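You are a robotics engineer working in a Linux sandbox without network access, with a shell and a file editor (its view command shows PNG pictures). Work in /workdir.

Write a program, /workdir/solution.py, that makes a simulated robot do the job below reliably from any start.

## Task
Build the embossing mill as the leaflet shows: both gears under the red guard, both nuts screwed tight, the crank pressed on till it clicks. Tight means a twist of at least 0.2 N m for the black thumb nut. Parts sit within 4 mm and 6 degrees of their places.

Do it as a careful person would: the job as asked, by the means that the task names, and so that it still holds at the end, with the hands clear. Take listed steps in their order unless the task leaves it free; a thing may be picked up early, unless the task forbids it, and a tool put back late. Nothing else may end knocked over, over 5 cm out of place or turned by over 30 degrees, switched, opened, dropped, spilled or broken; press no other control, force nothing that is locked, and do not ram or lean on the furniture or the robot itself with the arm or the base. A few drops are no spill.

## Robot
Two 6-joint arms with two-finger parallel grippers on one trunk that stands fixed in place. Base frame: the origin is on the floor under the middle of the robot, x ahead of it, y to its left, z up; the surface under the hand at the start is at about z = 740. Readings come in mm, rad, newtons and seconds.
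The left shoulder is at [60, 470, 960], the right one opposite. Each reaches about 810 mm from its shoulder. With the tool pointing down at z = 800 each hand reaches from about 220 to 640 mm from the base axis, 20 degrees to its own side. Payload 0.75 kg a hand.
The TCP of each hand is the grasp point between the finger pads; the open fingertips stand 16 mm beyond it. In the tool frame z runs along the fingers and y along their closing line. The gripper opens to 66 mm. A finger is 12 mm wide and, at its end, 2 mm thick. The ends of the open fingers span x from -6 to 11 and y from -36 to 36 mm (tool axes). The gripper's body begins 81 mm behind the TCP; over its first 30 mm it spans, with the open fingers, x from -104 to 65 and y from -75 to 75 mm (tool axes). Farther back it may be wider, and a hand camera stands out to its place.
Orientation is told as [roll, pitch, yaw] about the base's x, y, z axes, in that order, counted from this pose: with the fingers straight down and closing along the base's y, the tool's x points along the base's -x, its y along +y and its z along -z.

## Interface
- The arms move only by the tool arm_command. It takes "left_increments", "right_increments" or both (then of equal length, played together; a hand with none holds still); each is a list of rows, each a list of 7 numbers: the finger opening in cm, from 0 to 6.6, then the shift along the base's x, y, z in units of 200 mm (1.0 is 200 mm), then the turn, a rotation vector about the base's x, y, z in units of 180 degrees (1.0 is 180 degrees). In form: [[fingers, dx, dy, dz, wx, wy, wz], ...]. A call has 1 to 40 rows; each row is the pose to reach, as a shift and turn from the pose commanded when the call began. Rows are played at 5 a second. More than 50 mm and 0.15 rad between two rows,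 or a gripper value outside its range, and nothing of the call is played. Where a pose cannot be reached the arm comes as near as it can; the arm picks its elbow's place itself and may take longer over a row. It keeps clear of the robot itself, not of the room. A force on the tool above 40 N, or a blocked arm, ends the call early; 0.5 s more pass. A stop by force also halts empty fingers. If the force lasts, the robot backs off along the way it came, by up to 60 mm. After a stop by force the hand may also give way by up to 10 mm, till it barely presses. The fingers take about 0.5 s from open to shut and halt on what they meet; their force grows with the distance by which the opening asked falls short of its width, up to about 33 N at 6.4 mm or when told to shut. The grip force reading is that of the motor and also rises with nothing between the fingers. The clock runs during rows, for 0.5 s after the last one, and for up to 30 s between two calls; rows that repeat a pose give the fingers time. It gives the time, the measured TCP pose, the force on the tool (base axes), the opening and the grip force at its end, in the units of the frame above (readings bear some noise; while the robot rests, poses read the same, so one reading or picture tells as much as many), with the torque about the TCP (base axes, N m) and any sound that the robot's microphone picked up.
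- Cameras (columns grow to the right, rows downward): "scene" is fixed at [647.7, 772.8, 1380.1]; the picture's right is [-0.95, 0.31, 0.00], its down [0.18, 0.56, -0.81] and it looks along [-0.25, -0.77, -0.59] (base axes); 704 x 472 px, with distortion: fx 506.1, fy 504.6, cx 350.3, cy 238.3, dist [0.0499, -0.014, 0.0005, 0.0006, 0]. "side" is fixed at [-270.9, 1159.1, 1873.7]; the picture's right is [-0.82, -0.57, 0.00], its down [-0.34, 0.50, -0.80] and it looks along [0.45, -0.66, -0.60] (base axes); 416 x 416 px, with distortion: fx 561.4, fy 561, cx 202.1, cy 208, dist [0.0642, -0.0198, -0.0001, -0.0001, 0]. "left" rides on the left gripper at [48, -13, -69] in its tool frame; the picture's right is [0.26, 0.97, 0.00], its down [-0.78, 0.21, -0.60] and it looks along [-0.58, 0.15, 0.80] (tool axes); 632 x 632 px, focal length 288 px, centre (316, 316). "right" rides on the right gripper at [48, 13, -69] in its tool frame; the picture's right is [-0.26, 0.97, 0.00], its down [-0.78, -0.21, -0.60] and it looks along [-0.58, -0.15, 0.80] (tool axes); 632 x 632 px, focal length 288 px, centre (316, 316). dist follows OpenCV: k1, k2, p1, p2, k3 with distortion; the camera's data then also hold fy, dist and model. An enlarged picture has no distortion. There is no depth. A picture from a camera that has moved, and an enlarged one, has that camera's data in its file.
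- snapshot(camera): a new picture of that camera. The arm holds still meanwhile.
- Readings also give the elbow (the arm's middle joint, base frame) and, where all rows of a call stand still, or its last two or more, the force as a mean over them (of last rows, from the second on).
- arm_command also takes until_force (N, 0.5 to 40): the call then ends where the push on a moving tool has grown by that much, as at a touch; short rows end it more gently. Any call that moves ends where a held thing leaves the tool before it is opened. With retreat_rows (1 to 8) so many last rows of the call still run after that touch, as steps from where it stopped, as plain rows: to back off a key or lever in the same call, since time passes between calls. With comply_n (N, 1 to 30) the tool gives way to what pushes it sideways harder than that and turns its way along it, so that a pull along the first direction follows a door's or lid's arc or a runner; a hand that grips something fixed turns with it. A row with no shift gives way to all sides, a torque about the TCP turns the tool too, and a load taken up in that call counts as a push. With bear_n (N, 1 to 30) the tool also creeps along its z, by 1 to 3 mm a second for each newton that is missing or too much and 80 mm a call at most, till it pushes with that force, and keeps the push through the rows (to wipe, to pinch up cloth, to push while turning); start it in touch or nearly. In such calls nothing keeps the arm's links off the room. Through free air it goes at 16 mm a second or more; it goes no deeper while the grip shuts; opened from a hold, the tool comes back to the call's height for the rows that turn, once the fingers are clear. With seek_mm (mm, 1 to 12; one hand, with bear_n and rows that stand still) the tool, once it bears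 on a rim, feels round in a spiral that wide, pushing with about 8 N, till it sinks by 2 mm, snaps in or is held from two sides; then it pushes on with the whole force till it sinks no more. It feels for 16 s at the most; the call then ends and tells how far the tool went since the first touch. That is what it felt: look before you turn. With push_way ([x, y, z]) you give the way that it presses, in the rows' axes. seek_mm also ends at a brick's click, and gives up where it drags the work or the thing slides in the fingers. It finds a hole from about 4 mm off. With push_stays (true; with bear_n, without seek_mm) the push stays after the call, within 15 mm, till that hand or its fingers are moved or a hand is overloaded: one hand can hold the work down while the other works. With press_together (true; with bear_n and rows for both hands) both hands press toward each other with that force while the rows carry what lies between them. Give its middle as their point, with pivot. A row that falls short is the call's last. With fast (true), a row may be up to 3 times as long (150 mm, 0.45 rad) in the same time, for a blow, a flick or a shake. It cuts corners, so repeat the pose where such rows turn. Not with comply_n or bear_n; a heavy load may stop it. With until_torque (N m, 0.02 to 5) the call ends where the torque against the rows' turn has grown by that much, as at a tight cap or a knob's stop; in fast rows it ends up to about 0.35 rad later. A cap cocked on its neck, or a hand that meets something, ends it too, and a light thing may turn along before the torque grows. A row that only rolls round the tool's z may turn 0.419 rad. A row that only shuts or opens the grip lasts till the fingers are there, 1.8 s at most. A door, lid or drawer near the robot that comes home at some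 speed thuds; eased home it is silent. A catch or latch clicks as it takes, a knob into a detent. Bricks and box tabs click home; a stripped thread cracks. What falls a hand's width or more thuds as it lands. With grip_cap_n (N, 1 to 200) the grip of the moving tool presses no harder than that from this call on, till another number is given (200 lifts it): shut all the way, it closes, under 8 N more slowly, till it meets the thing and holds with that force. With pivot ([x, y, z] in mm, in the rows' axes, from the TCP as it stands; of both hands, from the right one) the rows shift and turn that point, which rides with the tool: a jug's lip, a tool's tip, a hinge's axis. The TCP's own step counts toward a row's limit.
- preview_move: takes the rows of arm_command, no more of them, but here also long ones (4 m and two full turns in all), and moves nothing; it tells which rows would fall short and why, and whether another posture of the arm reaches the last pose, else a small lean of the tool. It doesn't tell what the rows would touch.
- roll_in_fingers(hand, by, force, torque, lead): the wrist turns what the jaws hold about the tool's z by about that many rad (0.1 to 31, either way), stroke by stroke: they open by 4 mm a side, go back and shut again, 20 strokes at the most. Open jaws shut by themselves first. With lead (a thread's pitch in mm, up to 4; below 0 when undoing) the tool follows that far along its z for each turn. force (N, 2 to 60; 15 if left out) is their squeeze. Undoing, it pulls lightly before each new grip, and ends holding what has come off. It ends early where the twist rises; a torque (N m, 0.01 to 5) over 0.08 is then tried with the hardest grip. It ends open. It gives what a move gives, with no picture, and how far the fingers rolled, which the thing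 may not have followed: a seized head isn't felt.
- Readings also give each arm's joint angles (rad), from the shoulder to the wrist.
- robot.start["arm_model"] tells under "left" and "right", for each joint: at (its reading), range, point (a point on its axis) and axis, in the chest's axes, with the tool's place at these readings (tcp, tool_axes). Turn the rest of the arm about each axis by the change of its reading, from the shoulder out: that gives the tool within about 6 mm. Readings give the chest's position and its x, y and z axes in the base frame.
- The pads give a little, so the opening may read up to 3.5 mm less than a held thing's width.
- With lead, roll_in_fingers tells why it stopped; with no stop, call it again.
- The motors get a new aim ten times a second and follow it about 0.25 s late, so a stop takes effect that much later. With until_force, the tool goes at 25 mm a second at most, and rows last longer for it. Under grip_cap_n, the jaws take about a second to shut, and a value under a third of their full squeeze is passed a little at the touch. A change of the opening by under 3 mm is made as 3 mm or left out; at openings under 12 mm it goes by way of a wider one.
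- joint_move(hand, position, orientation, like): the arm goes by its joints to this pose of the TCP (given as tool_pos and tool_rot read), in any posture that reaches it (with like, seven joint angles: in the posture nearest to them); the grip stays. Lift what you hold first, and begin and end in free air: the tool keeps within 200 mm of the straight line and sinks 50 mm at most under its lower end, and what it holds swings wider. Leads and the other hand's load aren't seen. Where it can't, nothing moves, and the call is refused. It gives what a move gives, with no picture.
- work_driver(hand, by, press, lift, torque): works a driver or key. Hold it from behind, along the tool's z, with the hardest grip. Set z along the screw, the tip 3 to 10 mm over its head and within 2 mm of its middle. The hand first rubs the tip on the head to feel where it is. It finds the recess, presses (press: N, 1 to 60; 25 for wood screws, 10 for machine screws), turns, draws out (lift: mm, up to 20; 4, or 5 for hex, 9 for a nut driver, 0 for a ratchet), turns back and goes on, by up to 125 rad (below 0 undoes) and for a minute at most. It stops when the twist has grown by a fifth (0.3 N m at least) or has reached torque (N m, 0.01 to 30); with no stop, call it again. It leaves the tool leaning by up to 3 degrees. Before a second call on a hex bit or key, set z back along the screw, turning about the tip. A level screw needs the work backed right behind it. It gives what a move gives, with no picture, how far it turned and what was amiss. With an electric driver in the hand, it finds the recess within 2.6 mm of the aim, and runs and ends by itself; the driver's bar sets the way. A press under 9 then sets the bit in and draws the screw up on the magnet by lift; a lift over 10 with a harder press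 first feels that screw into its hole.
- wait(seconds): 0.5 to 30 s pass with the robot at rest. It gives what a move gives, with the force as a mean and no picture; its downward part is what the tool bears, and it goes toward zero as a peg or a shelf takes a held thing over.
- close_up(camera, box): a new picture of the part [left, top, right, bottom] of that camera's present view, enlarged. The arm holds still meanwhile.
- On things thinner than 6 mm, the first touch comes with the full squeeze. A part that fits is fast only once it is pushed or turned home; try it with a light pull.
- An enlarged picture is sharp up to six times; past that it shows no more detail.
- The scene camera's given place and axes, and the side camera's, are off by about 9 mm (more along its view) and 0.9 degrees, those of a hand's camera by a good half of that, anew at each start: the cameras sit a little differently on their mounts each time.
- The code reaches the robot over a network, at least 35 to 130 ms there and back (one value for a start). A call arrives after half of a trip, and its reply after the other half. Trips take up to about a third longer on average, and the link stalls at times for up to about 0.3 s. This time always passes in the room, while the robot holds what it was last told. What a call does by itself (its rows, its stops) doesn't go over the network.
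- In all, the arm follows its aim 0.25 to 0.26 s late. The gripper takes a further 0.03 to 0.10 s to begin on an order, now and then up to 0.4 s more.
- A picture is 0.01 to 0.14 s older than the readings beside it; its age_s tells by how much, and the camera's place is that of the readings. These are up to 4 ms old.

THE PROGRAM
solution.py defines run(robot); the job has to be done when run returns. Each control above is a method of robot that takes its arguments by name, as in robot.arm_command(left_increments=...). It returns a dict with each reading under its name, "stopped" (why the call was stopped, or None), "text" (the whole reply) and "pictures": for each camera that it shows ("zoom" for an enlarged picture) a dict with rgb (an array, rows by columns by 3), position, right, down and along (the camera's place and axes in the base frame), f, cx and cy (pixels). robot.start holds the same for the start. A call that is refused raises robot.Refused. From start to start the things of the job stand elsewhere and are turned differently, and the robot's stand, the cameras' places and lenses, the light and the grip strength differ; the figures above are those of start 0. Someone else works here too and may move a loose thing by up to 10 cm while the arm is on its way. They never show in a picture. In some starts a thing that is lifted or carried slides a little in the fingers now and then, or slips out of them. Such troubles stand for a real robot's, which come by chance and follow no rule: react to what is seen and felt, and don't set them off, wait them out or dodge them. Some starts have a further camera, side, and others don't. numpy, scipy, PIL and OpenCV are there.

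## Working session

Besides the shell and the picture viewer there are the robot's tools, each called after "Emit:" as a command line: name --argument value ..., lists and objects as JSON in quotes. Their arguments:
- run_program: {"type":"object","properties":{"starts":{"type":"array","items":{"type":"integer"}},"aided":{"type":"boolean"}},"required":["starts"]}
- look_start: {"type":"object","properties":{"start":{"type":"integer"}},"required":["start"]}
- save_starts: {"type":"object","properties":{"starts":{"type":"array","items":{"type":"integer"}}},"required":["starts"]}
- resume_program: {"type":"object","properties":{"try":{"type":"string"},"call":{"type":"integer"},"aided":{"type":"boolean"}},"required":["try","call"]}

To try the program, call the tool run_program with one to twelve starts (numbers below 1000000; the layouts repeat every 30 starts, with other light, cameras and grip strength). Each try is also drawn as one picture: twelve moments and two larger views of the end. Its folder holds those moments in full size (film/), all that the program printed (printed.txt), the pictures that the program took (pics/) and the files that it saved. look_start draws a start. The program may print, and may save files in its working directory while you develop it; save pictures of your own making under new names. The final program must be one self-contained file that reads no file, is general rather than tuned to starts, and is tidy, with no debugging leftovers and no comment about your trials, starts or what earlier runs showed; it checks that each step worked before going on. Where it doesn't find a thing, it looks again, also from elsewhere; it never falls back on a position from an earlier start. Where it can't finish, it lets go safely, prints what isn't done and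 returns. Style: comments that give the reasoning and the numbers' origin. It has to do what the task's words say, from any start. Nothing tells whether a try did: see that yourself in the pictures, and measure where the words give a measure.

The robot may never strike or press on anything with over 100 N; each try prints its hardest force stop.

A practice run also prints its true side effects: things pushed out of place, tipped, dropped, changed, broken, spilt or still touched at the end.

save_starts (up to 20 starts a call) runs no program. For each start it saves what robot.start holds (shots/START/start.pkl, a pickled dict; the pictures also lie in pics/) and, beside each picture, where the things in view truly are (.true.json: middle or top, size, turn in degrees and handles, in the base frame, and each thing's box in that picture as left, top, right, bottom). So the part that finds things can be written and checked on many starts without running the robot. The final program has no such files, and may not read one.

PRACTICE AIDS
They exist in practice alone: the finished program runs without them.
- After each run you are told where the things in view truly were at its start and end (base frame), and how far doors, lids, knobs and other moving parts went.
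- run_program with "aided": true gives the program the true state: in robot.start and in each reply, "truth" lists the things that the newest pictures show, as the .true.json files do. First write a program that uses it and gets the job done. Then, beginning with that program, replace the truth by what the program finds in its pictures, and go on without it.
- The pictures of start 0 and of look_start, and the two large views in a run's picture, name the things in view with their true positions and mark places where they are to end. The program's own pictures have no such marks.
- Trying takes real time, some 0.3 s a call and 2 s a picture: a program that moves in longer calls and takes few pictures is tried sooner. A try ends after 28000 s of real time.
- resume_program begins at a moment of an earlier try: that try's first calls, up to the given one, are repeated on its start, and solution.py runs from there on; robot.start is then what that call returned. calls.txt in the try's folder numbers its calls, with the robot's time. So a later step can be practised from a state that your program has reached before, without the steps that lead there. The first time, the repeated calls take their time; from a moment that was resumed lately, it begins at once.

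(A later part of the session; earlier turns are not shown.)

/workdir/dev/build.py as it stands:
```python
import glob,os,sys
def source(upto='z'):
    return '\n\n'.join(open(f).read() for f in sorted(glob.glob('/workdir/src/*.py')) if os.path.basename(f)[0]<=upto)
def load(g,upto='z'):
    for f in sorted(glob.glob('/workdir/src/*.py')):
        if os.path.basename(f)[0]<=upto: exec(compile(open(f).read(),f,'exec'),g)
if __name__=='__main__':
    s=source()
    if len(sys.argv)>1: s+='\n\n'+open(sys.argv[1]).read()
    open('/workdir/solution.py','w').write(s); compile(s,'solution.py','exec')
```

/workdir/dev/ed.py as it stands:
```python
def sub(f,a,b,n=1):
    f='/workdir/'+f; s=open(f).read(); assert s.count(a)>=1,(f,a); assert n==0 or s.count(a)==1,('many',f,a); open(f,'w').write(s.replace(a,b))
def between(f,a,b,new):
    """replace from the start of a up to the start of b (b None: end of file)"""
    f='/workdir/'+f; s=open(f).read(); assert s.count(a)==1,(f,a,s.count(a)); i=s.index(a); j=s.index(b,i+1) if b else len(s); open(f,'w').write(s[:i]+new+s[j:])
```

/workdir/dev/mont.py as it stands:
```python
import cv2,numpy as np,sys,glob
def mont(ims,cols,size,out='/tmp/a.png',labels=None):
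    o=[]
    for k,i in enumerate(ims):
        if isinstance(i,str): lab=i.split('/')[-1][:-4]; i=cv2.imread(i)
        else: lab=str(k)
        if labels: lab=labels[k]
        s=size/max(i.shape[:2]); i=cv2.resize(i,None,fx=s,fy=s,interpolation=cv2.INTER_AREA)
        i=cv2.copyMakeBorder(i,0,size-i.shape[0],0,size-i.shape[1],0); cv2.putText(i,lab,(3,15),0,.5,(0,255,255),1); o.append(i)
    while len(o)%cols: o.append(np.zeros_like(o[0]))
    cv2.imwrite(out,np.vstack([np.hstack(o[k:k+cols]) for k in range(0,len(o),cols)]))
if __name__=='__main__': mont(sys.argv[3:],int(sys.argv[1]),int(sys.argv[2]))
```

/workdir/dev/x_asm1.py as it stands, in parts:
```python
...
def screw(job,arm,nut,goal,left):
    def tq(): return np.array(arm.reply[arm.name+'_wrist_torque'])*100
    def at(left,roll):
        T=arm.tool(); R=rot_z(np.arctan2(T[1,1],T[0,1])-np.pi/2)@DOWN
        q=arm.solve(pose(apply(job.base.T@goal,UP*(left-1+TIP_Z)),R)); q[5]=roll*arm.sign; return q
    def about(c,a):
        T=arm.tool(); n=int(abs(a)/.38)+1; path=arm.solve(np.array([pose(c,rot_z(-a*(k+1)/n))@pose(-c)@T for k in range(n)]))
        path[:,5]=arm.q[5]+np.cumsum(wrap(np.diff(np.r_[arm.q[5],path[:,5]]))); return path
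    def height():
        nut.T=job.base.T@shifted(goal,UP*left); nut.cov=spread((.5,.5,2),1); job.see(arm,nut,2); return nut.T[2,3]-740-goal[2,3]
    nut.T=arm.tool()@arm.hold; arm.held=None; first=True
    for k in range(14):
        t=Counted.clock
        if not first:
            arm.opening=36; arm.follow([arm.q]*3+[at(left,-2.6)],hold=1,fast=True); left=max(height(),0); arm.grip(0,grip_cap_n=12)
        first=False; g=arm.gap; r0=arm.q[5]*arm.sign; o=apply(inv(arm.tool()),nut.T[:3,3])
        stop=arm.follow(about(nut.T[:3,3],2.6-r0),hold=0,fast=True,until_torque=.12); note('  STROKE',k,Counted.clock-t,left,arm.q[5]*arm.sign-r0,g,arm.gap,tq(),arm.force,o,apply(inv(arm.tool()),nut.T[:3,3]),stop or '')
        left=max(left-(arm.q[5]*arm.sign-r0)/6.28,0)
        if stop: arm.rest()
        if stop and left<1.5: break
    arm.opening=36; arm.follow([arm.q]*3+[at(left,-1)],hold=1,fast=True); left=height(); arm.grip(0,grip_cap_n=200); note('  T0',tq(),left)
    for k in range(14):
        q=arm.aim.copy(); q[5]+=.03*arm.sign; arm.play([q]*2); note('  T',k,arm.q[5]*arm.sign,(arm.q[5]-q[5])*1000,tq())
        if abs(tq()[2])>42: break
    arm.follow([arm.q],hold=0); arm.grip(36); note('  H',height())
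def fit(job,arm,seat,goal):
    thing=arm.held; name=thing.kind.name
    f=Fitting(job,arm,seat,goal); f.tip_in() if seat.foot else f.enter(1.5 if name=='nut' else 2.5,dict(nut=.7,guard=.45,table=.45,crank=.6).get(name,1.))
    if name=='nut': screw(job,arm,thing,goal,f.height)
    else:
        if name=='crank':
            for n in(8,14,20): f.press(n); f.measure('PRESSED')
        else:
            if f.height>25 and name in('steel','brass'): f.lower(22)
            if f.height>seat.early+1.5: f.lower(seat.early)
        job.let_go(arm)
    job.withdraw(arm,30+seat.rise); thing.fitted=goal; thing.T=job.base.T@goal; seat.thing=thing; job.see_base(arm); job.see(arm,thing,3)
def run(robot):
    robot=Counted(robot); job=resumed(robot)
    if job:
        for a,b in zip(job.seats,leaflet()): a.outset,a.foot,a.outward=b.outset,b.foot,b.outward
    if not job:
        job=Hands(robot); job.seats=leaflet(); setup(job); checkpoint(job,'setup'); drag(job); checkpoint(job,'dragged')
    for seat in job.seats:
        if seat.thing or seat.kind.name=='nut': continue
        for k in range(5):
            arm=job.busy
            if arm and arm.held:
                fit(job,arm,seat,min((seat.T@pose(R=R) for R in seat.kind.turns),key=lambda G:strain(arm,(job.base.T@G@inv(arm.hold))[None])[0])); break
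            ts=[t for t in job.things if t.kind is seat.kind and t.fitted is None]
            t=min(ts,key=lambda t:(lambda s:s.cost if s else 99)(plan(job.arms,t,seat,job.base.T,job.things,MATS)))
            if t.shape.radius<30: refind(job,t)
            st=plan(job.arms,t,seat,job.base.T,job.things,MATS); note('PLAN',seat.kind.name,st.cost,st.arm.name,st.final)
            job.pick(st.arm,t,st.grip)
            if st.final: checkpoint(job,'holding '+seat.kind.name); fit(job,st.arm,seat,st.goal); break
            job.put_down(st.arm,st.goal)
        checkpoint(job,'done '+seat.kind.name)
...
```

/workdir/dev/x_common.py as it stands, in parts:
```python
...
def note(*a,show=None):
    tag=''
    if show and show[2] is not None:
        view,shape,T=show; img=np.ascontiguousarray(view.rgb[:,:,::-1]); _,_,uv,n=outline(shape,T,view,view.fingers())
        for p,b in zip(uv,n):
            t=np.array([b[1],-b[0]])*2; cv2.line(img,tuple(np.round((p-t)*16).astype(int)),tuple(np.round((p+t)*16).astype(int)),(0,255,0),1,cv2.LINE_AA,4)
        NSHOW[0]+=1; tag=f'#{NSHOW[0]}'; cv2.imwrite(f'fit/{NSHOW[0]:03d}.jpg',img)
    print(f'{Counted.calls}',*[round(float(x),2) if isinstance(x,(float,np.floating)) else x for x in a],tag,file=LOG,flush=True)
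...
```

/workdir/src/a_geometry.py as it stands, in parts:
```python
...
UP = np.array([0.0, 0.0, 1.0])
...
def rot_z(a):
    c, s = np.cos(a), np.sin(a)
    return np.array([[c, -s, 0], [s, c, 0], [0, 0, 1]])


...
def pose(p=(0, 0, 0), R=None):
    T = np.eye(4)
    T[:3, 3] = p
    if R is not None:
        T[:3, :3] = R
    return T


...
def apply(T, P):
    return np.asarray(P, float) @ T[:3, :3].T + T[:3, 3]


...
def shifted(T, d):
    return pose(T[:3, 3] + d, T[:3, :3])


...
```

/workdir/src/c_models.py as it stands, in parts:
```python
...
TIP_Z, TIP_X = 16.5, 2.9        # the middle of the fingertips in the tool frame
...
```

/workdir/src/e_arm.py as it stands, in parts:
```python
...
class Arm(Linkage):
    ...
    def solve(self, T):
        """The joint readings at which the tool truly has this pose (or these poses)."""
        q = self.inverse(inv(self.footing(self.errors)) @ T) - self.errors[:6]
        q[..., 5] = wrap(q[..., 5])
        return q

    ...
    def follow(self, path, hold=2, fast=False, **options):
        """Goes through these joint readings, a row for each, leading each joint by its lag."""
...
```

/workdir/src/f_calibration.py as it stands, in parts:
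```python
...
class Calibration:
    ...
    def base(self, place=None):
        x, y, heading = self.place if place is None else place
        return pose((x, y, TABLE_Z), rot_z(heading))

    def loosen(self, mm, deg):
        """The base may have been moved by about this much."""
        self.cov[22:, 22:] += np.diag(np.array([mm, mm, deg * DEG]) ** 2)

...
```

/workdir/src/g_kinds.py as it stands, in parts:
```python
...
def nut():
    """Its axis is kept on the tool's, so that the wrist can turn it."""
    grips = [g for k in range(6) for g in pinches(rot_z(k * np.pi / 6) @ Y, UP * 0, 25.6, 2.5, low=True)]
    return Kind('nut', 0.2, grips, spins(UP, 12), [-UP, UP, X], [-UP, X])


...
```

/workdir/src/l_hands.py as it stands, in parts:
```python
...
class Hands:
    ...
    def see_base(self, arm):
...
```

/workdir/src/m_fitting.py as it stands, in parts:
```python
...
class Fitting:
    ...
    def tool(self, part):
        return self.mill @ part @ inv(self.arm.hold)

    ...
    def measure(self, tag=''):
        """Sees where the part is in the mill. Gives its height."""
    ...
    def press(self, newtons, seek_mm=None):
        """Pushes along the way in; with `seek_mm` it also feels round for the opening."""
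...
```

```bash
cd /workdir; cut -c1-200 runs/024_start1/log.txt | grep -v "travel\|^[0-9]* held\|surprise\|local\|settle" | tail -100
```

```text
331 PLAN guard 2.29 left True 
332     SAID arm_command  
335 see guard 0.95 [-0.6  2.0 -0.7] [-0.1  0.1 -0.2] [600.4 114.0 746.8] #1
337 see guard 0.95 [-0.2  0.2 -0.0] [ 0.0  0.0 -0.0] [600.2 114.1 746.8] #2
339 gap 49.1 50.0 
341 CHECKPOINT holding guard 492.2 3 
345 base 0.87 187 #5
345 side [-0.0  1.0 -0.0] 0.98 1.05 
347   LEANED [ 2.8 -1.5  0.0] over entry 7.33 left 18.73 [ -4.4 -12.0  -0.2] [ 1.6 -1.4 -2.3] 
347      corner [ 0.7  0.9 -1.6] 
349   TIPPED [-0.1 -2.0  0.0] over entry -6.09 left 5.31 [-0.8 -4.8 -0.2] [-5.7  2.7 -2.1] 
351   STOOD [ 0.1 -1.6  0.0] over entry -11.5 left -0.1 [-0.1  0.8 -0.6] [-4.7  4.4  0.3] 
354 base 0.86 279 #12
355 see guard 0.86 [ 0.1 -0.7 -0.6] [ 0.0  0.1 -0.2] [324.9  89.2 744.7] #13
355 CHECKPOINT done guard 515.8 5 
355 PLAN table 1.21 left True 
357 see table 0.72 [-2.0  2.1 -2.9] [-2.1  0.8  0.4] [528.0 337.1 745.1] #14
359 see table 0.63 [0.4 2.1 0.2] [ 2.3 -0.7  0.1] [528.4 339.2 745.3] #15
361 gap 57.3 58.0 
363 CHECKPOINT holding table 528.8 7 
367 base 0.79 128 #18
367 side [-1.0  0.0  0.0] 0.32 inf 
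369   LEANED [ 1.3 -1.4  0.0] over entry 8.04 left 19.44 [-13.3  -9.7   0.0] [ 1.1  0.2 -2.7] 
369      corner [-0.9  0.7 -0.4] 
371   TIPPED [-0.4  2.6  0.0] over entry -5.79 left 5.61 [-2.7  0.2 -0.4] [ 1.0 -0.4 -2.6] 
373   STOOD [-0.4  1.9  0.0] over entry -10.33 left 1.07 [-0.1  0.1 -0.2] [ 6.5 -6.2  0.8] 
376 base 0.84 256 #25
377 see table 0.72 [-0.7 -0.6 -1.3] [-0.2  0.0  0.1] [368.7  19.6 744.0] #26
377 CHECKPOINT done table 552.4 8 
377 PLAN table 0.97 left True 
379 see table 0.71 [-1.0  5.7 -1.9] [0.6 0.3 0.5] [641.0 359.7 746.1] #27
381 see table 0.69 [-0.2 -0.8  0.8] [-0.1 -0.1 -0.0] [640.8 358.9 746.9] #28
383 gap 57.3 58.0 
384     SAID arm_command stopped in row 6 (left hand): the held thing left the tool; the commanded pose is now the measured one 
385 Traceback (most recent call last):
  File "solution.py", line 1856, in run
    try: _run(robot)
         ~~~~^^^^^^^
  File "solution.py", line 1850, in run
    job.pick(st.arm,t,st.grip)
    ~~~~~~~~^^^^^^^^^^^^^^^^^^
  File "solution.py", line 1576, in pick
    raise Setback('it is not in the fingers')
<run_path>.Setback: it is not in the fingers
 
```

```bash
cd /workdir; grep "^3[5-8][0-9] " runs/024_start1/log.txt | grep "settle\|travel\|held" | cut -c1-150; python3 dev/mont.py 4 390 runs/024_start1/fit/0{06,15,16,19,21,27,28,29}.jpg
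```

```text
351 held 0.82 [ 1.2 -0.2 -0.8] [0.3 0.8 0.3] 49.1 #10
356 travel [2.8 0.5 1.6] [ 3.1 -4.6 13.6 -1.1 -6.4 -0.1]  
360 settle [-0.1 -0.8  0.5] [ 0.0 -0.1  0.1] [-2.1  1.6 -1.2  1.2  1.4 -5.2]  
363 held 0.57 [ 0.2 -0.3 -0.7] [ 0.5 -0.1 -0.0] 57.3 #16
365 travel [0.9 0.1 2.1] [ 1.6  1.4  4.3 -0.7 -4.0  0.2]  
366 held 0.68 [ 0.2  0.6 -0.2] [-0.7  0.1 -0.3] 57.3 #17
369 held 0.74 [-0.0  0.1 -0.0] [-0.1 -0.1 -0.0] 57.3 #19
371 held 0.65 [ 1.9 -0.7 -2.0] [1.0 1.1 0.5] 57.3 #21
373 held 0.72 [-0.3  0.1 -0.3] [-0.0 -0.4 -0.0] 57.3 #23
378 travel [0.0 1.4 0.9] [  2.6   8.1 -12.5  -0.4   9.4  -0.1]  
382 settle [ 1.8 -0.5 -0.1] [ 0.1 -0.2 -0.1] [-0.7 -5.6 10.3  2.1 -0.8  0.5]  
384     SAID arm_command stopped in row 6 (left hand): the held thing left the tool; the commanded pose is now the measured one 
385 held 0.08 [-9.2 -2.3  0.6] [ 2.0 -6.1 -1.2] 0.0 #29
```

View /tmp/a.png

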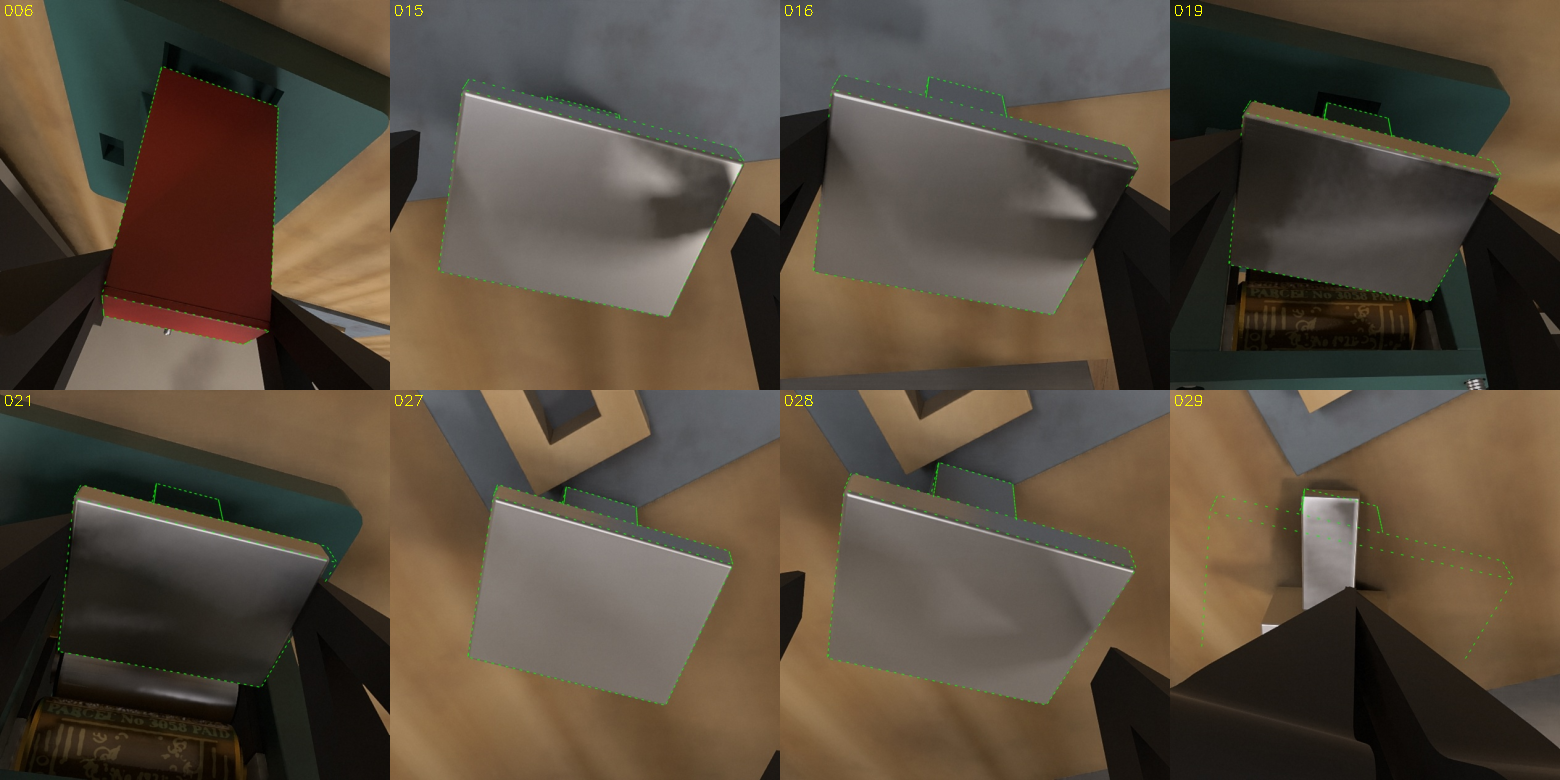

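```bash
cd /workdir; python3 - <<'E'
import sys; sys.path.insert(0,'dev')
from ed import *
sub('dev/x_asm1.py',"    for seat in job.seats:\n        if seat.thing or seat.kind.name=='nut': continue","    for seat in job.seats[-1:]+job.seats[9:10]:\n        if seat.thing: continue")
sub('dev/x_asm1.py',"for n in(8,14,20): f.press(n); f.measure('PRESSED')","for n in(6,10,14,18,23):\n                r=f.press(n); job.calibration.loosen(.5,.3); job.see_base(arm); f.measure('PRESSED')\n                if 'click' in r['text']: break")
sub('dev/x_asm1.py',"q=arm.solve(pose(apply(job.base.T@goal,UP*(left-1+TIP_Z)),R)); q[5]=roll*arm.sign; return q",
"""c=np.r_[nut.T[:2,3],apply(job.base.T@goal,UP*(left-1.5))[2]]; q=arm.solve(pose(c,R)@pose((-TIP_X,0,-TIP_Z)))
        R=R@rot_z(roll-q[5]*arm.sign); return arm.solve(pose(c,R)@pose((-TIP_X,0,-TIP_Z)))""")
sub('dev/x_asm1.py',"nut.T=arm.tool()@arm.hold; arm.held=None","nut.T=job.base.T@shifted(goal,UP*left); note('hold',arm.hold[:3,3]); arm.held=None")
E
python3 dev/build.py dev/x_asm1.py
```

```text
(no output)
```

Emit:
resume_program --try "015_start1" --call 331

```text
start 1: the program ran to its end; ended at 692 s after 147 calls; force stops 4, the hardest at 40 N; side effects: none; picture: runs/025_start1/film.png
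truly, at the start (base frame, mm): mill base middle [568.0, -47.0, 798.0], turned -86.0 degrees; bronze bearing middle [434.0, 168.0, 755.0], turned -135.0 degrees; bronze bearing middle [548.0, 150.0, 755.0], turned 116.0 degrees; black spacer bearing middle [302.0, 96.0, 755.0], turned -96.0 degrees; black spacer bearing middle [499.0, 265.0, 763.0], turned 175.0 degrees; white top bearing middle [433.0, 247.0, 757.0], turned 86.0 degrees; white top bearing middle [546.0, 248.0, 757.0], turned -37.0 degrees; plain steel roller middle [456.0, -300.0, 769.0], turned -179.0 degrees; engraved brass roller middle [523.0, -308.0, 769.0], turned -179.0 degrees; top plate middle [610.0, -287.0, 760.0], turned -89.0 degrees; feed table middle [642.0, 354.0, 778.0], turned 139.0 degrees; feed table middle [530.0, 335.0, 778.0], turned 159.0 degrees; gear guard middle [601.0, 112.0, 797.0], turned 16.0 degrees; black thumb nut middle [310.0, 157.0, 747.0], turned 180.0 degrees; black thumb nut middle [601.0, 288.0, 755.0], turned 169.0 degrees; crank middle [612.0, -418.0, 758.0], turned 1.0 degrees
truly, at the end (base frame, mm): mill base middle [323.0, 34.0, 798.0], turned -94.0 degrees; white top bearing middle [325.0, 67.0, 830.0], turned -94.0 degrees; plain steel roller middle [323.0, 28.0, 790.0], turned -4.0 degrees; engraved brass roller middle [322.0, 20.0, 821.0], turned 176.0 degrees; top plate middle [322.0, 24.0, 844.0], turned -94.0 degrees; feed table middle [642.0, 354.0, 778.0], turned 139.0 degrees; feed table middle [530.0, 335.0, 778.0], turned 159.0 degrees; gear guard middle [601.0, 112.0, 797.0], turned 16.0 degrees; black thumb nut middle [337.0, -21.0, 855.0], turned -96.0 degrees; black thumb nut middle [601.0, 288.0, 755.0], turned 169.0 degrees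; crank middle [317.0, -70.0, 791.0], turned 70.0 degrees; mill bearing board middle [545.0, 226.0, 751.0], turned -89.0 degrees; mill roller board middle [550.0, -338.0, 756.0], turned -89.0 degrees
```

```bash
cd /workdir; cut -c1-220 runs/025_start1/log.txt | grep -v "travel\|^[0-9]* held\|surprise\|local\|settle\|SAID" | tail -100
```

```text
331 PLAN crank 0.42 right True 
333 see crank 0.55 [ 1.0  2.4 -0.8] [-0.2  0.8  0.8] [ 588.2 -385.0  757.2] #1
335 see crank 0.52 [-0.1  0.1  0.0] [ 0.1 -1.5 -0.7] [ 588.0 -384.9  757.2] #2
338 gap 19.0 20.0 
340 CHECKPOINT holding crank 489.5 3 
343 base 0.8 70 #5
345   HOVER [ 0.0 -3.3 -1.8] over entry 5.87 left 17.87 [ 0.2 -0.7 -0.2] [ 2.2  4.2 -1.5] 
347   HOVER [ 0.0 -4.0 -4.3] over entry 7.34 left 19.34 [ 0.1 -0.4  0.4] [ 2.2  3.0 -1.9] 
349   HOVER [ 0.0 -2.9 -5.1] over entry 8.31 left 20.31 [ 0.1 -0.5  0.3] [-5.0 -5.0 -3.4] 
351   HOVER [ 0.0 -3.1 -3.7] over entry 7.87 left 19.87 [ 0.2 -0.5  0.3] [-3.3 -2.6 -4.9] 
353   HOVER [ 0.0 -3.6 -4.2] over entry 7.95 left 19.95 [ 0.0 -0.7  0.3] [-4.7 -6.6 -3.5] 
355   HOVER [ 0.0 -3.4 -3.5] over entry 7.3 left 19.3 [-0.0 -0.6 -0.0] [-0.5 -2.5 -2.8] 
357   HOVER [ 0.0 -4.8 -4.2] over entry 6.45 left 18.45 [-0.2 -0.5  0.1] [-1.8 -2.1 -3.4] 
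359   HOVER [ 0.0 -3.6 -4.6] over entry 7.8 left 19.8 [ 0.3 -0.7  0.0] [ 1.0 -0.2 -2.5] 
361   DOWN [ 0.0 -3.7 -4.8] over entry -1.43 left 10.57 [-0.1 -0.3  0.4] [ 2.5  3.6 -2.0] 
363   HOVER [ 0.0 -4.3 -3.5] over entry 6.04 left 18.04 [-0.0 -0.9  0.1] [ 0.5 -0.8 -0.7] 
365   HOVER [ 0.0 -4.0 -4.6] over entry 6.05 left 18.05 [-0.0 -0.7  0.2] [-1.8 -2.1 -2.7] 
367   HOVER [ 0.0 -4.2 -4.5] over entry 6.5 left 18.5 [-0.1 -0.7  0.2] [-4.2 -5.8 -5.1] 
369   HOVER [ 0.0 -2.9 -5.7] over entry 6.78 left 18.78 [-0.0 -0.6  0.1] [-2.0 -1.3 -4.3] 
371   HOVER [ 0.0 -4.3 -5.0] over entry 6.77 left 18.77 [ 0.1 -0.5 -0.1] [-0.7 -0.6 -4.8] 
373   HOVER [ 0.0 -3.4 -3.5] over entry 7.02 left 19.02 [ 0.1 -0.5  0.1] [-0.8 -1.2 -2.7] 
375   HOVER [ 0.0 -3.1 -3.9] over entry 7.93 left 19.93 [-0.1 -0.6  0.1] [-1.4 -1.7 -2.8] 
377   HOVER [ 0.0 -1.6 -4.2] over entry 6.19 left 18.19 [ 0.2 -0.7 -0.1] [-0.4 -2.5 -2.7] 
379   DOWN [ 0.0 -2.9 -3.0] over entry -0.96 left 11.04 [ 0.0 -0.2  0.4] [-0.1  0.5 -1.7] 
380   FEEL 4 2 took 3.9 [ 3.1 11.9  2.9] [-0.2 -0.1 -0.2] [3.6 5.2 0.1] 19.0 the right tool went since the first touch: [0.7, 10.1, 0.3] | stopped in row 2 (right hand): it sank and bears again, or is held from two sides
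382   FELT [ 0.0 -0.9  0.9] over entry -11.38 left 0.62 [-0.6  0.3  0.7] [-4.7 -7.3 -4.3] 
383   FEEL 6 None took 3.8 [0.6 0.8 0.4] [-1.1  0.3  0.2] [ -5.1 -13.8   4.0] 19.0  
385 base 0.79 173 #44
386   PRESSED [ 0.0 -0.8  2.4] over entry -11.14 left 0.86 [-1.6 -0.3  1.2] [ 2.3  0.8 -0.3] 
387   FEEL 10 None took 3.0 [ 1.0 -0.4 -0.4] [-1.8  0.5  0.1] [4.8 4.9 2.5] 19.0 stops so far: 1, the hardest at 40 N | stopped in row 11 (right hand): the force on the tool passed its limit at 40 N (the readings are fro
389 base 0.76 164 #47
390   PRESSED [ 0.0 -0.4  0.9] over entry -10.39 left 1.61 [-1.8 -1.5  0.7] [-1.1 -1.5 -3.8] 
391   FEEL 14 None took 1.7 [ 0.6 -0.4  0.8] [-1.8  0.8 -0.2] [3.6 5.0 0.5] 19.0 stops so far: 2, the hardest at 40 N | stopped in row 4 (right hand): the force on the tool passed its limit at 40 N (the readings are from
393 base 0.76 158 #50
394   PRESSED [ 0.0 -0.1  1.5] over entry -9.56 left 2.44 [-2.6 -2.7  0.2] [-2.8 -4.8 -4.3] 
395   FEEL 18 None took 1.7 [ 0.5 -0.2 -0.7] [-1.9  0.7 -0.0] [5.7 7.7 2.0] 19.0 stops so far: 3, the hardest at 40 N | stopped in row 4 (right hand): the force on the tool passed its limit at 40 N (the readings are from
397 base 0.77 124 #53
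398   PRESSED [0.0 0.1 0.7] over entry -8.27 left 3.73 [-3.5 -2.4  0.0] [-0.7 -1.3 -3.4] 
399   FEEL 23 None took 1.7 [ 2.0 -0.3 -0.1] [-1.9  0.6  0.0] [7.3 9.3 4.5] 19.0 stops so far: 4, the hardest at 40 N | stopped in row 4 (right hand): the force on the tool passed its limit at 40 N (the readings are from
401 base 0.72 94 #56
402   PRESSED [0.0 0.4 0.2] over entry -6.68 left 5.32 [-4.5 -3.9 -0.3] [-3.4 -4.9 -2.9] 
405 base 0.74 150 #59
406 see crank 0.21 [-0.2 -1.1  1.2] [ 6.8 -1.5  0.2] [316.5 -37.2 821.6] #60
406 CHECKPOINT done crank 562.5 7 
410 find nut 0.67 [0.7 0.5 1.0] [-0.0 -0.0  1.0] #61
410 PLAN nut 1.02 left True 
412 see nut 0.62 [ 0.0 -0.2 -1.0] [ 0.4 -0.5  0.6] [273.9 349.9 747.8] #62
414 see nut 0.6 [-0.4 -0.1 -0.1] [0.2 0.0 1.1] [273.5 349.8 747.6] #63
416 gap 24.8 25.6 
418 CHECKPOINT holding nut 577.9 8 
421 base 0.75 321 #66
423   HOVER [-0.3  0.2  0.0] over entry 1.52 left 10.02 [ 0.1 -0.3  0.3] [ 5.6 -9.4 -0.1] 
425   DOWN [-0.3 -1.7  0.0] over entry -1.53 left 6.97 [-0.3 -0.6 -0.4] [-15.2  24.0  -9.0] 
425 hold [ 3.9  0.0 13.4] 
426   STROKE 0 3.8 6.97 5.14 24.8 24.8 [-12.0  -5.0   7.0] [-6.5 11.2 -5.8] [ 4.1 -1.4 13.2] [ 4.9 -0.1 12.8]  
428 see nut 0.54 [-0.3 -0.2 -0.4] [-0.5  0.2  0.4] [335.2 -20.3 860.0] #71
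430   STROKE 1 10.0 5.72 5.18 25.1 25.1 [31.0  3.0  7.0] [  5.6 -10.2   4.8] [ 2.9 -1.4 15.0] [ 3.7 -0.8 14.2]  
432 see nut 0.5 [-0.2 -0.1 -0.1] [-0.3 -0.1 -0.3] [335.3 -20.2 859.1] #72
434   STROKE 2 11.4 4.79 5.18 24.5 24.4 [-27.0 -17.0   4.0] [-6.0  9.7  0.8] [ 5.5 -1.1  9.6] [ 6.6 -0.2  9.0]  
436 see nut 0.55 [ 0.0 -0.5 -0.1] [-0.5  0.3  0.3] [335.5 -20.5 858.2] #73
438   STROKE 3 10.6 3.86 5.18 25.1 24.9 [-28.0 -20.0  -1.0] [-3.7  5.2 -4.8] [ 1.4 -1.2 18.4] [ 2.3  0.6 17.6]  
440 see nut 0.53 [-0.2 -0.0  0.1] [-0.0 -0.2  0.2] [335.3 -20.1 857.4] #74
442   STROKE 4 11.6 3.12 5.18 25.3 25.2 [-24.0 -20.0   4.0] [-6.5  8.8  1.3] [ 2.3 -0.5 14.7] [ 3.7 -0.7 13.7]  
444 see nut 0.52 [-0.3 -0.4 -0.0] [-0.6  0.2 -0.4] [335.1 -20.5 856.6] #75
446   STROKE 5 10.0 2.27 5.18 25.3 25.3 [27.0 27.0  5.0] [ 11.5 -18.4   5.3] [ 3.8 -0.4 15.7] [ 4.7  0.3 14.5]  
448 see nut 0.48 [ 0.1 -0.2  0.2] [-0.4  0.3  0.2] [335.5 -20.3 856.0] #76
450   STROKE 6 10.1 1.66 5.19 25.5 25.5 [  4.0 -14.0   7.0] [ 2.3 -4.2  0.5] [ 4.1 -1.7 13.1] [ 5.0 -0.2 12.3]  
452 see nut 0.54 [-0.2 -0.0 -0.1] [-0.2 -0.1 -0.2] [335.3 -20.1 855.0] #77
454   STROKE 7 12.3 0.71 4.27 25.3 24.9 [-13.0  -8.0 -19.0] [-8.5 16.3 -0.3] [ 2.1 -1.1 16.1] [ 5.6  1.0 13.4] stopped in row 13 (left hand): the torque grew by the amount asked; the commanded pose is now the measured on
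457 see nut 0.58 [ 0.6 -0.3  0.5] [-0.4  0.4 -0.1] [336.1 -20.4 854.9] #78
458   T0 [35.0 17.0  1.0] 0.56 
459   T 0 -0.97 13.55 [-50.0 -18.0  28.0] 
460   T 1 -0.95 15.55 [-47.0 -17.0  22.0] 
461   T 2 -0.92 21.55 [-36.0 -17.0  25.0] 
462   T 3 -0.89 19.55 [-57.0 -17.0  23.0] 
463   T 4 -0.86 16.55 [-49.0 -20.0  19.0] 
464   T 5 -0.83 15.55 [-30.0 -24.0  21.0] 
465   T 6 -0.8 18.55 [-57.0 -22.0  27.0] 
466   T 7 -0.77 20.55 [36.0 16.0 24.0] 
467   T 8 -0.74 21.55 [39.0  2.0 24.0] 
468   T 9 -0.72 25.55 [-43.0 -21.0  35.0] 
469   T 10 -0.68 18.55 [15.0 -9.0 31.0] 
470   T 11 -0.66 27.55 [22.0 29.0 36.0] 
471   T 12 -0.63 27.55 [-44.0 -25.0  34.0] 
472   T 13 -0.6 28.55 [-58.0 -21.0  39.0] 
475 see nut 0.58 [ 0.7 -0.7 -0.1] [-0.3  0.5  0.0] [336.2 -20.8 854.7] #79
475   H 0.43 
477 base 0.76 203 #80
478 see nut 0.51 [-0.1 -0.1  1.3] [0.3 0.4 0.5] [335.7 -20.4 855.6] #81
478 CHECKPOINT done nut 692.2 12 
```

```bash
cd /workdir; grep "SAID" runs/025_start1/log.txt | cut -c1-330; grep "^3[3-9][0-9] \|^40[0-2] " runs/025_start1/log.txt | grep "travel\|held" | cut -c1-110 | sed -n '1,6p;20,40p'; python3 - <<'E'
import json,numpy as np
np.set_printoptions(suppress=True,linewidth=250,precision=1)
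for l in list(open('/workdir/runs/025_start1/follow.txt'))[:14]:
    l=json.loads(l); print(l['c'],l['arm'],np.array(l['goal']),np.array(l['way']),(np.array(l['q'])-l['goal'])*1000)
E
python3 dev/mont.py 4 390 runs/025_start1/fit/0{02,06,41,42,45,51,57,60}.jpg
```

```text
332     SAID arm_command  
380     SAID arm_command the right tool went since the first touch: [0.7, 10.1, 0.3] | stopped in row 2 (right hand): it sank and bears again, or is held from two sides; the commanded pose is now the measured one 
387     SAID arm_command stops so far: 1, the hardest at 40 N | stopped in row 11 (right hand): the force on the tool passed its limit at 40 N (the readings are from after the stop); the commanded pose is now the measured one 
388     SAID joint_move stops so far: 1, the hardest at 40 N 
391     SAID arm_command stops so far: 2, the hardest at 40 N | stopped in row 4 (right hand): the force on the tool passed its limit at 40 N (the readings are from after the stop); the commanded pose is now the measured one 
392     SAID joint_move stops so far: 2, the hardest at 40 N 
395     SAID arm_command stops so far: 3, the hardest at 40 N | stopped in row 4 (right hand): the force on the tool passed its limit at 40 N (the readings are from after the stop); the commanded pose is now the measured one 
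396     SAID joint_move stops so far: 3, the hardest at 40 N 
399     SAID arm_command stops so far: 4, the hardest at 40 N | stopped in row 4 (right hand): the force on the tool passed its limit at 40 N (the readings are from after the stop); the commanded pose is now the measured one 
400     SAID joint_move stops so far: 4, the hardest at 40 N 
454     SAID arm_command stops so far: 4, the hardest at 40 N | stopped in row 13 (left hand): the torque grew by the amount asked; the commanded pose is now the measured one 
332 travel [ 5.3 -2.0  6.2] [  5.2 -10.1  40.7  -0.2 -30.2  -6.4]  
340 held 0.6 [ 2.7 -0.1  0.1] [-0.2  0.5 -0.7] 19.0 #3
341 travel [ 2.8  2.0 -0.6] [  6.3 -10.8  16.1 -11.3  -8.1   9.3]  
342 held 0.58 [ 0.1 -0.1 -0.5] [-0.3 -0.1  0.3] 19.0 #4
345 held 0.62 [ 0.2  0.1 -0.2] [-0.1  0.3  0.2] 19.0 #6
347 held 0.61 [-0.0  0.0 -0.0] [-0.0 -0.1  0.0] 19.0 #8
375 held 0.6 [ 0.0  0.0 -0.1] [-0.1 -0.1  0.0] 19.0 #36
377 held 0.62 [0.0 0.0 0.0] [0.0 0.1 0.1] 19.0 #38
379 held 0.61 [ 0.1  0.1 -0.4] [-0.2 -0.4 -0.1] 19.0 #40
380     SAID arm_command the right tool went since the first touch: [0.7, 10.1, 0.3] | stopped in row 2 (right
380   FEEL 4 2 took 3.9 [ 3.1 11.9  2.9] [-0.2 -0.1 -0.2] [3.6 5.2 0.1] 19.0 the right tool went since the fir
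382 held 0.59 [ 0.2  0.2 -1.3] [-0.8 -0.9 -0.2] 19.0 #42
386 held 0.61 [ 0.3  0.2 -1.1] [-0.8 -0.6 -0.2] 19.0 #45
390 held 0.56 [-0.1 -0.0  0.4] [ 0.3 -0.8  0.5] 19.0 #48
394 held 0.54 [-0.0 -0.1  0.1] [-0.1 -0.7  0.2] 19.0 #51
398 held 0.52 [ 0.0  0.0 -0.3] [-0.3 -2.3  0.1] 19.0 #54
402 held 0.51 [ 0.0 -0.0 -0.2] [-0.4 -0.5 -0.0] 19.0 #57
332 right [ 0.   0.7  1.2  0.2  1.2 -1.6] [-1.  1. -1.  1.  1. -1.] [  5.2 -10.1  40.7  -0.2 -30.2  -6.4]
334 right [ 0.1  0.9  1.2  0.2  1.1 -1.6] [ 1.  1. -1.  1. -1. -1.] [  0.6 -13.1  41.7  -0.8 -29.2  -8. ]
336 right [ 0.1  0.9  1.2  0.2  1.1 -1.7] [ 1.  1.  1.  1. -1.  1.] [ -0.9  -9.4  30.4  -0.1 -27.1 -10.5]
337 right [ 0.1  0.9  1.2  0.2  1.1 -1.7] [ 0.  1. -1.  0.  1.  1.] [ -0.9  -9.4  30.4  -2.1 -22.1 -10.5]
339 right [ 0.1  0.8  1.2  0.2  1.1 -1.6] [ 0. -1. -1. -1.  1.  1.] [  0.3 -14.8  30.5  -2.5 -27.9  -4.7]
341 right [ 0.9  0.5  1.7  0.2  0.8 -0.7] [ 1. -1.  1. -1. -1.  1.] [  6.3 -10.8  16.1 -11.3  -8.1   9.3]
344 right [ 1.   0.5  1.6  0.1  0.8 -0.6] [ 1.  1. -1. -1.  1.  1.] [  7.4  -4.6  14.8 -11.7  -8.3  12.9]
346 right [ 1.   0.5  1.6  0.1  0.8 -0.6] [ 1.  1. -1. -1.  1.  1.] [  5.3  -2.9  21.2  -6.1 -11.    0.8]
348 right [ 1.   0.5  1.6  0.1  0.8 -0.6] [ 1.  1. -1. -1.  1.  1.] [  3.1  -1.4  21.8  -6.7 -12.4   0. ]
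350 right [ 1.   0.5  1.6  0.1  0.8 -0.6] [ 1.  1. -1. -1.  1.  1.] [  3.1  -4.7  21.8  -7.  -12.7  -0. ]
352 right [ 1.   0.5  1.6  0.1  0.8 -0.6] [ 1.  1. -1. -1.  1.  1.] [ 6.  -2.4 19.2 -9.3 -6.5  4.6]
354 right [ 1.   0.5  1.6  0.1  0.8 -0.6] [ 1.  1. -1. -1.  1.  1.] [ 4.6 -4.4 18.8 -6.8 -6.   7.9]
356 right [ 1.   0.5  1.6  0.1  0.8 -0.6] [ 1.  1. -1. -1.  1.  1.] [ 7.  -0.6 16.8 -6.  -7.3  8.4]
358 right [ 1.   0.5  1.6  0.1  0.8 -0.6] [ 1.  1. -1. -1.  1.  1.] [  7.1  -1.2  19.5 -12.6  -9.8  12.5]
```

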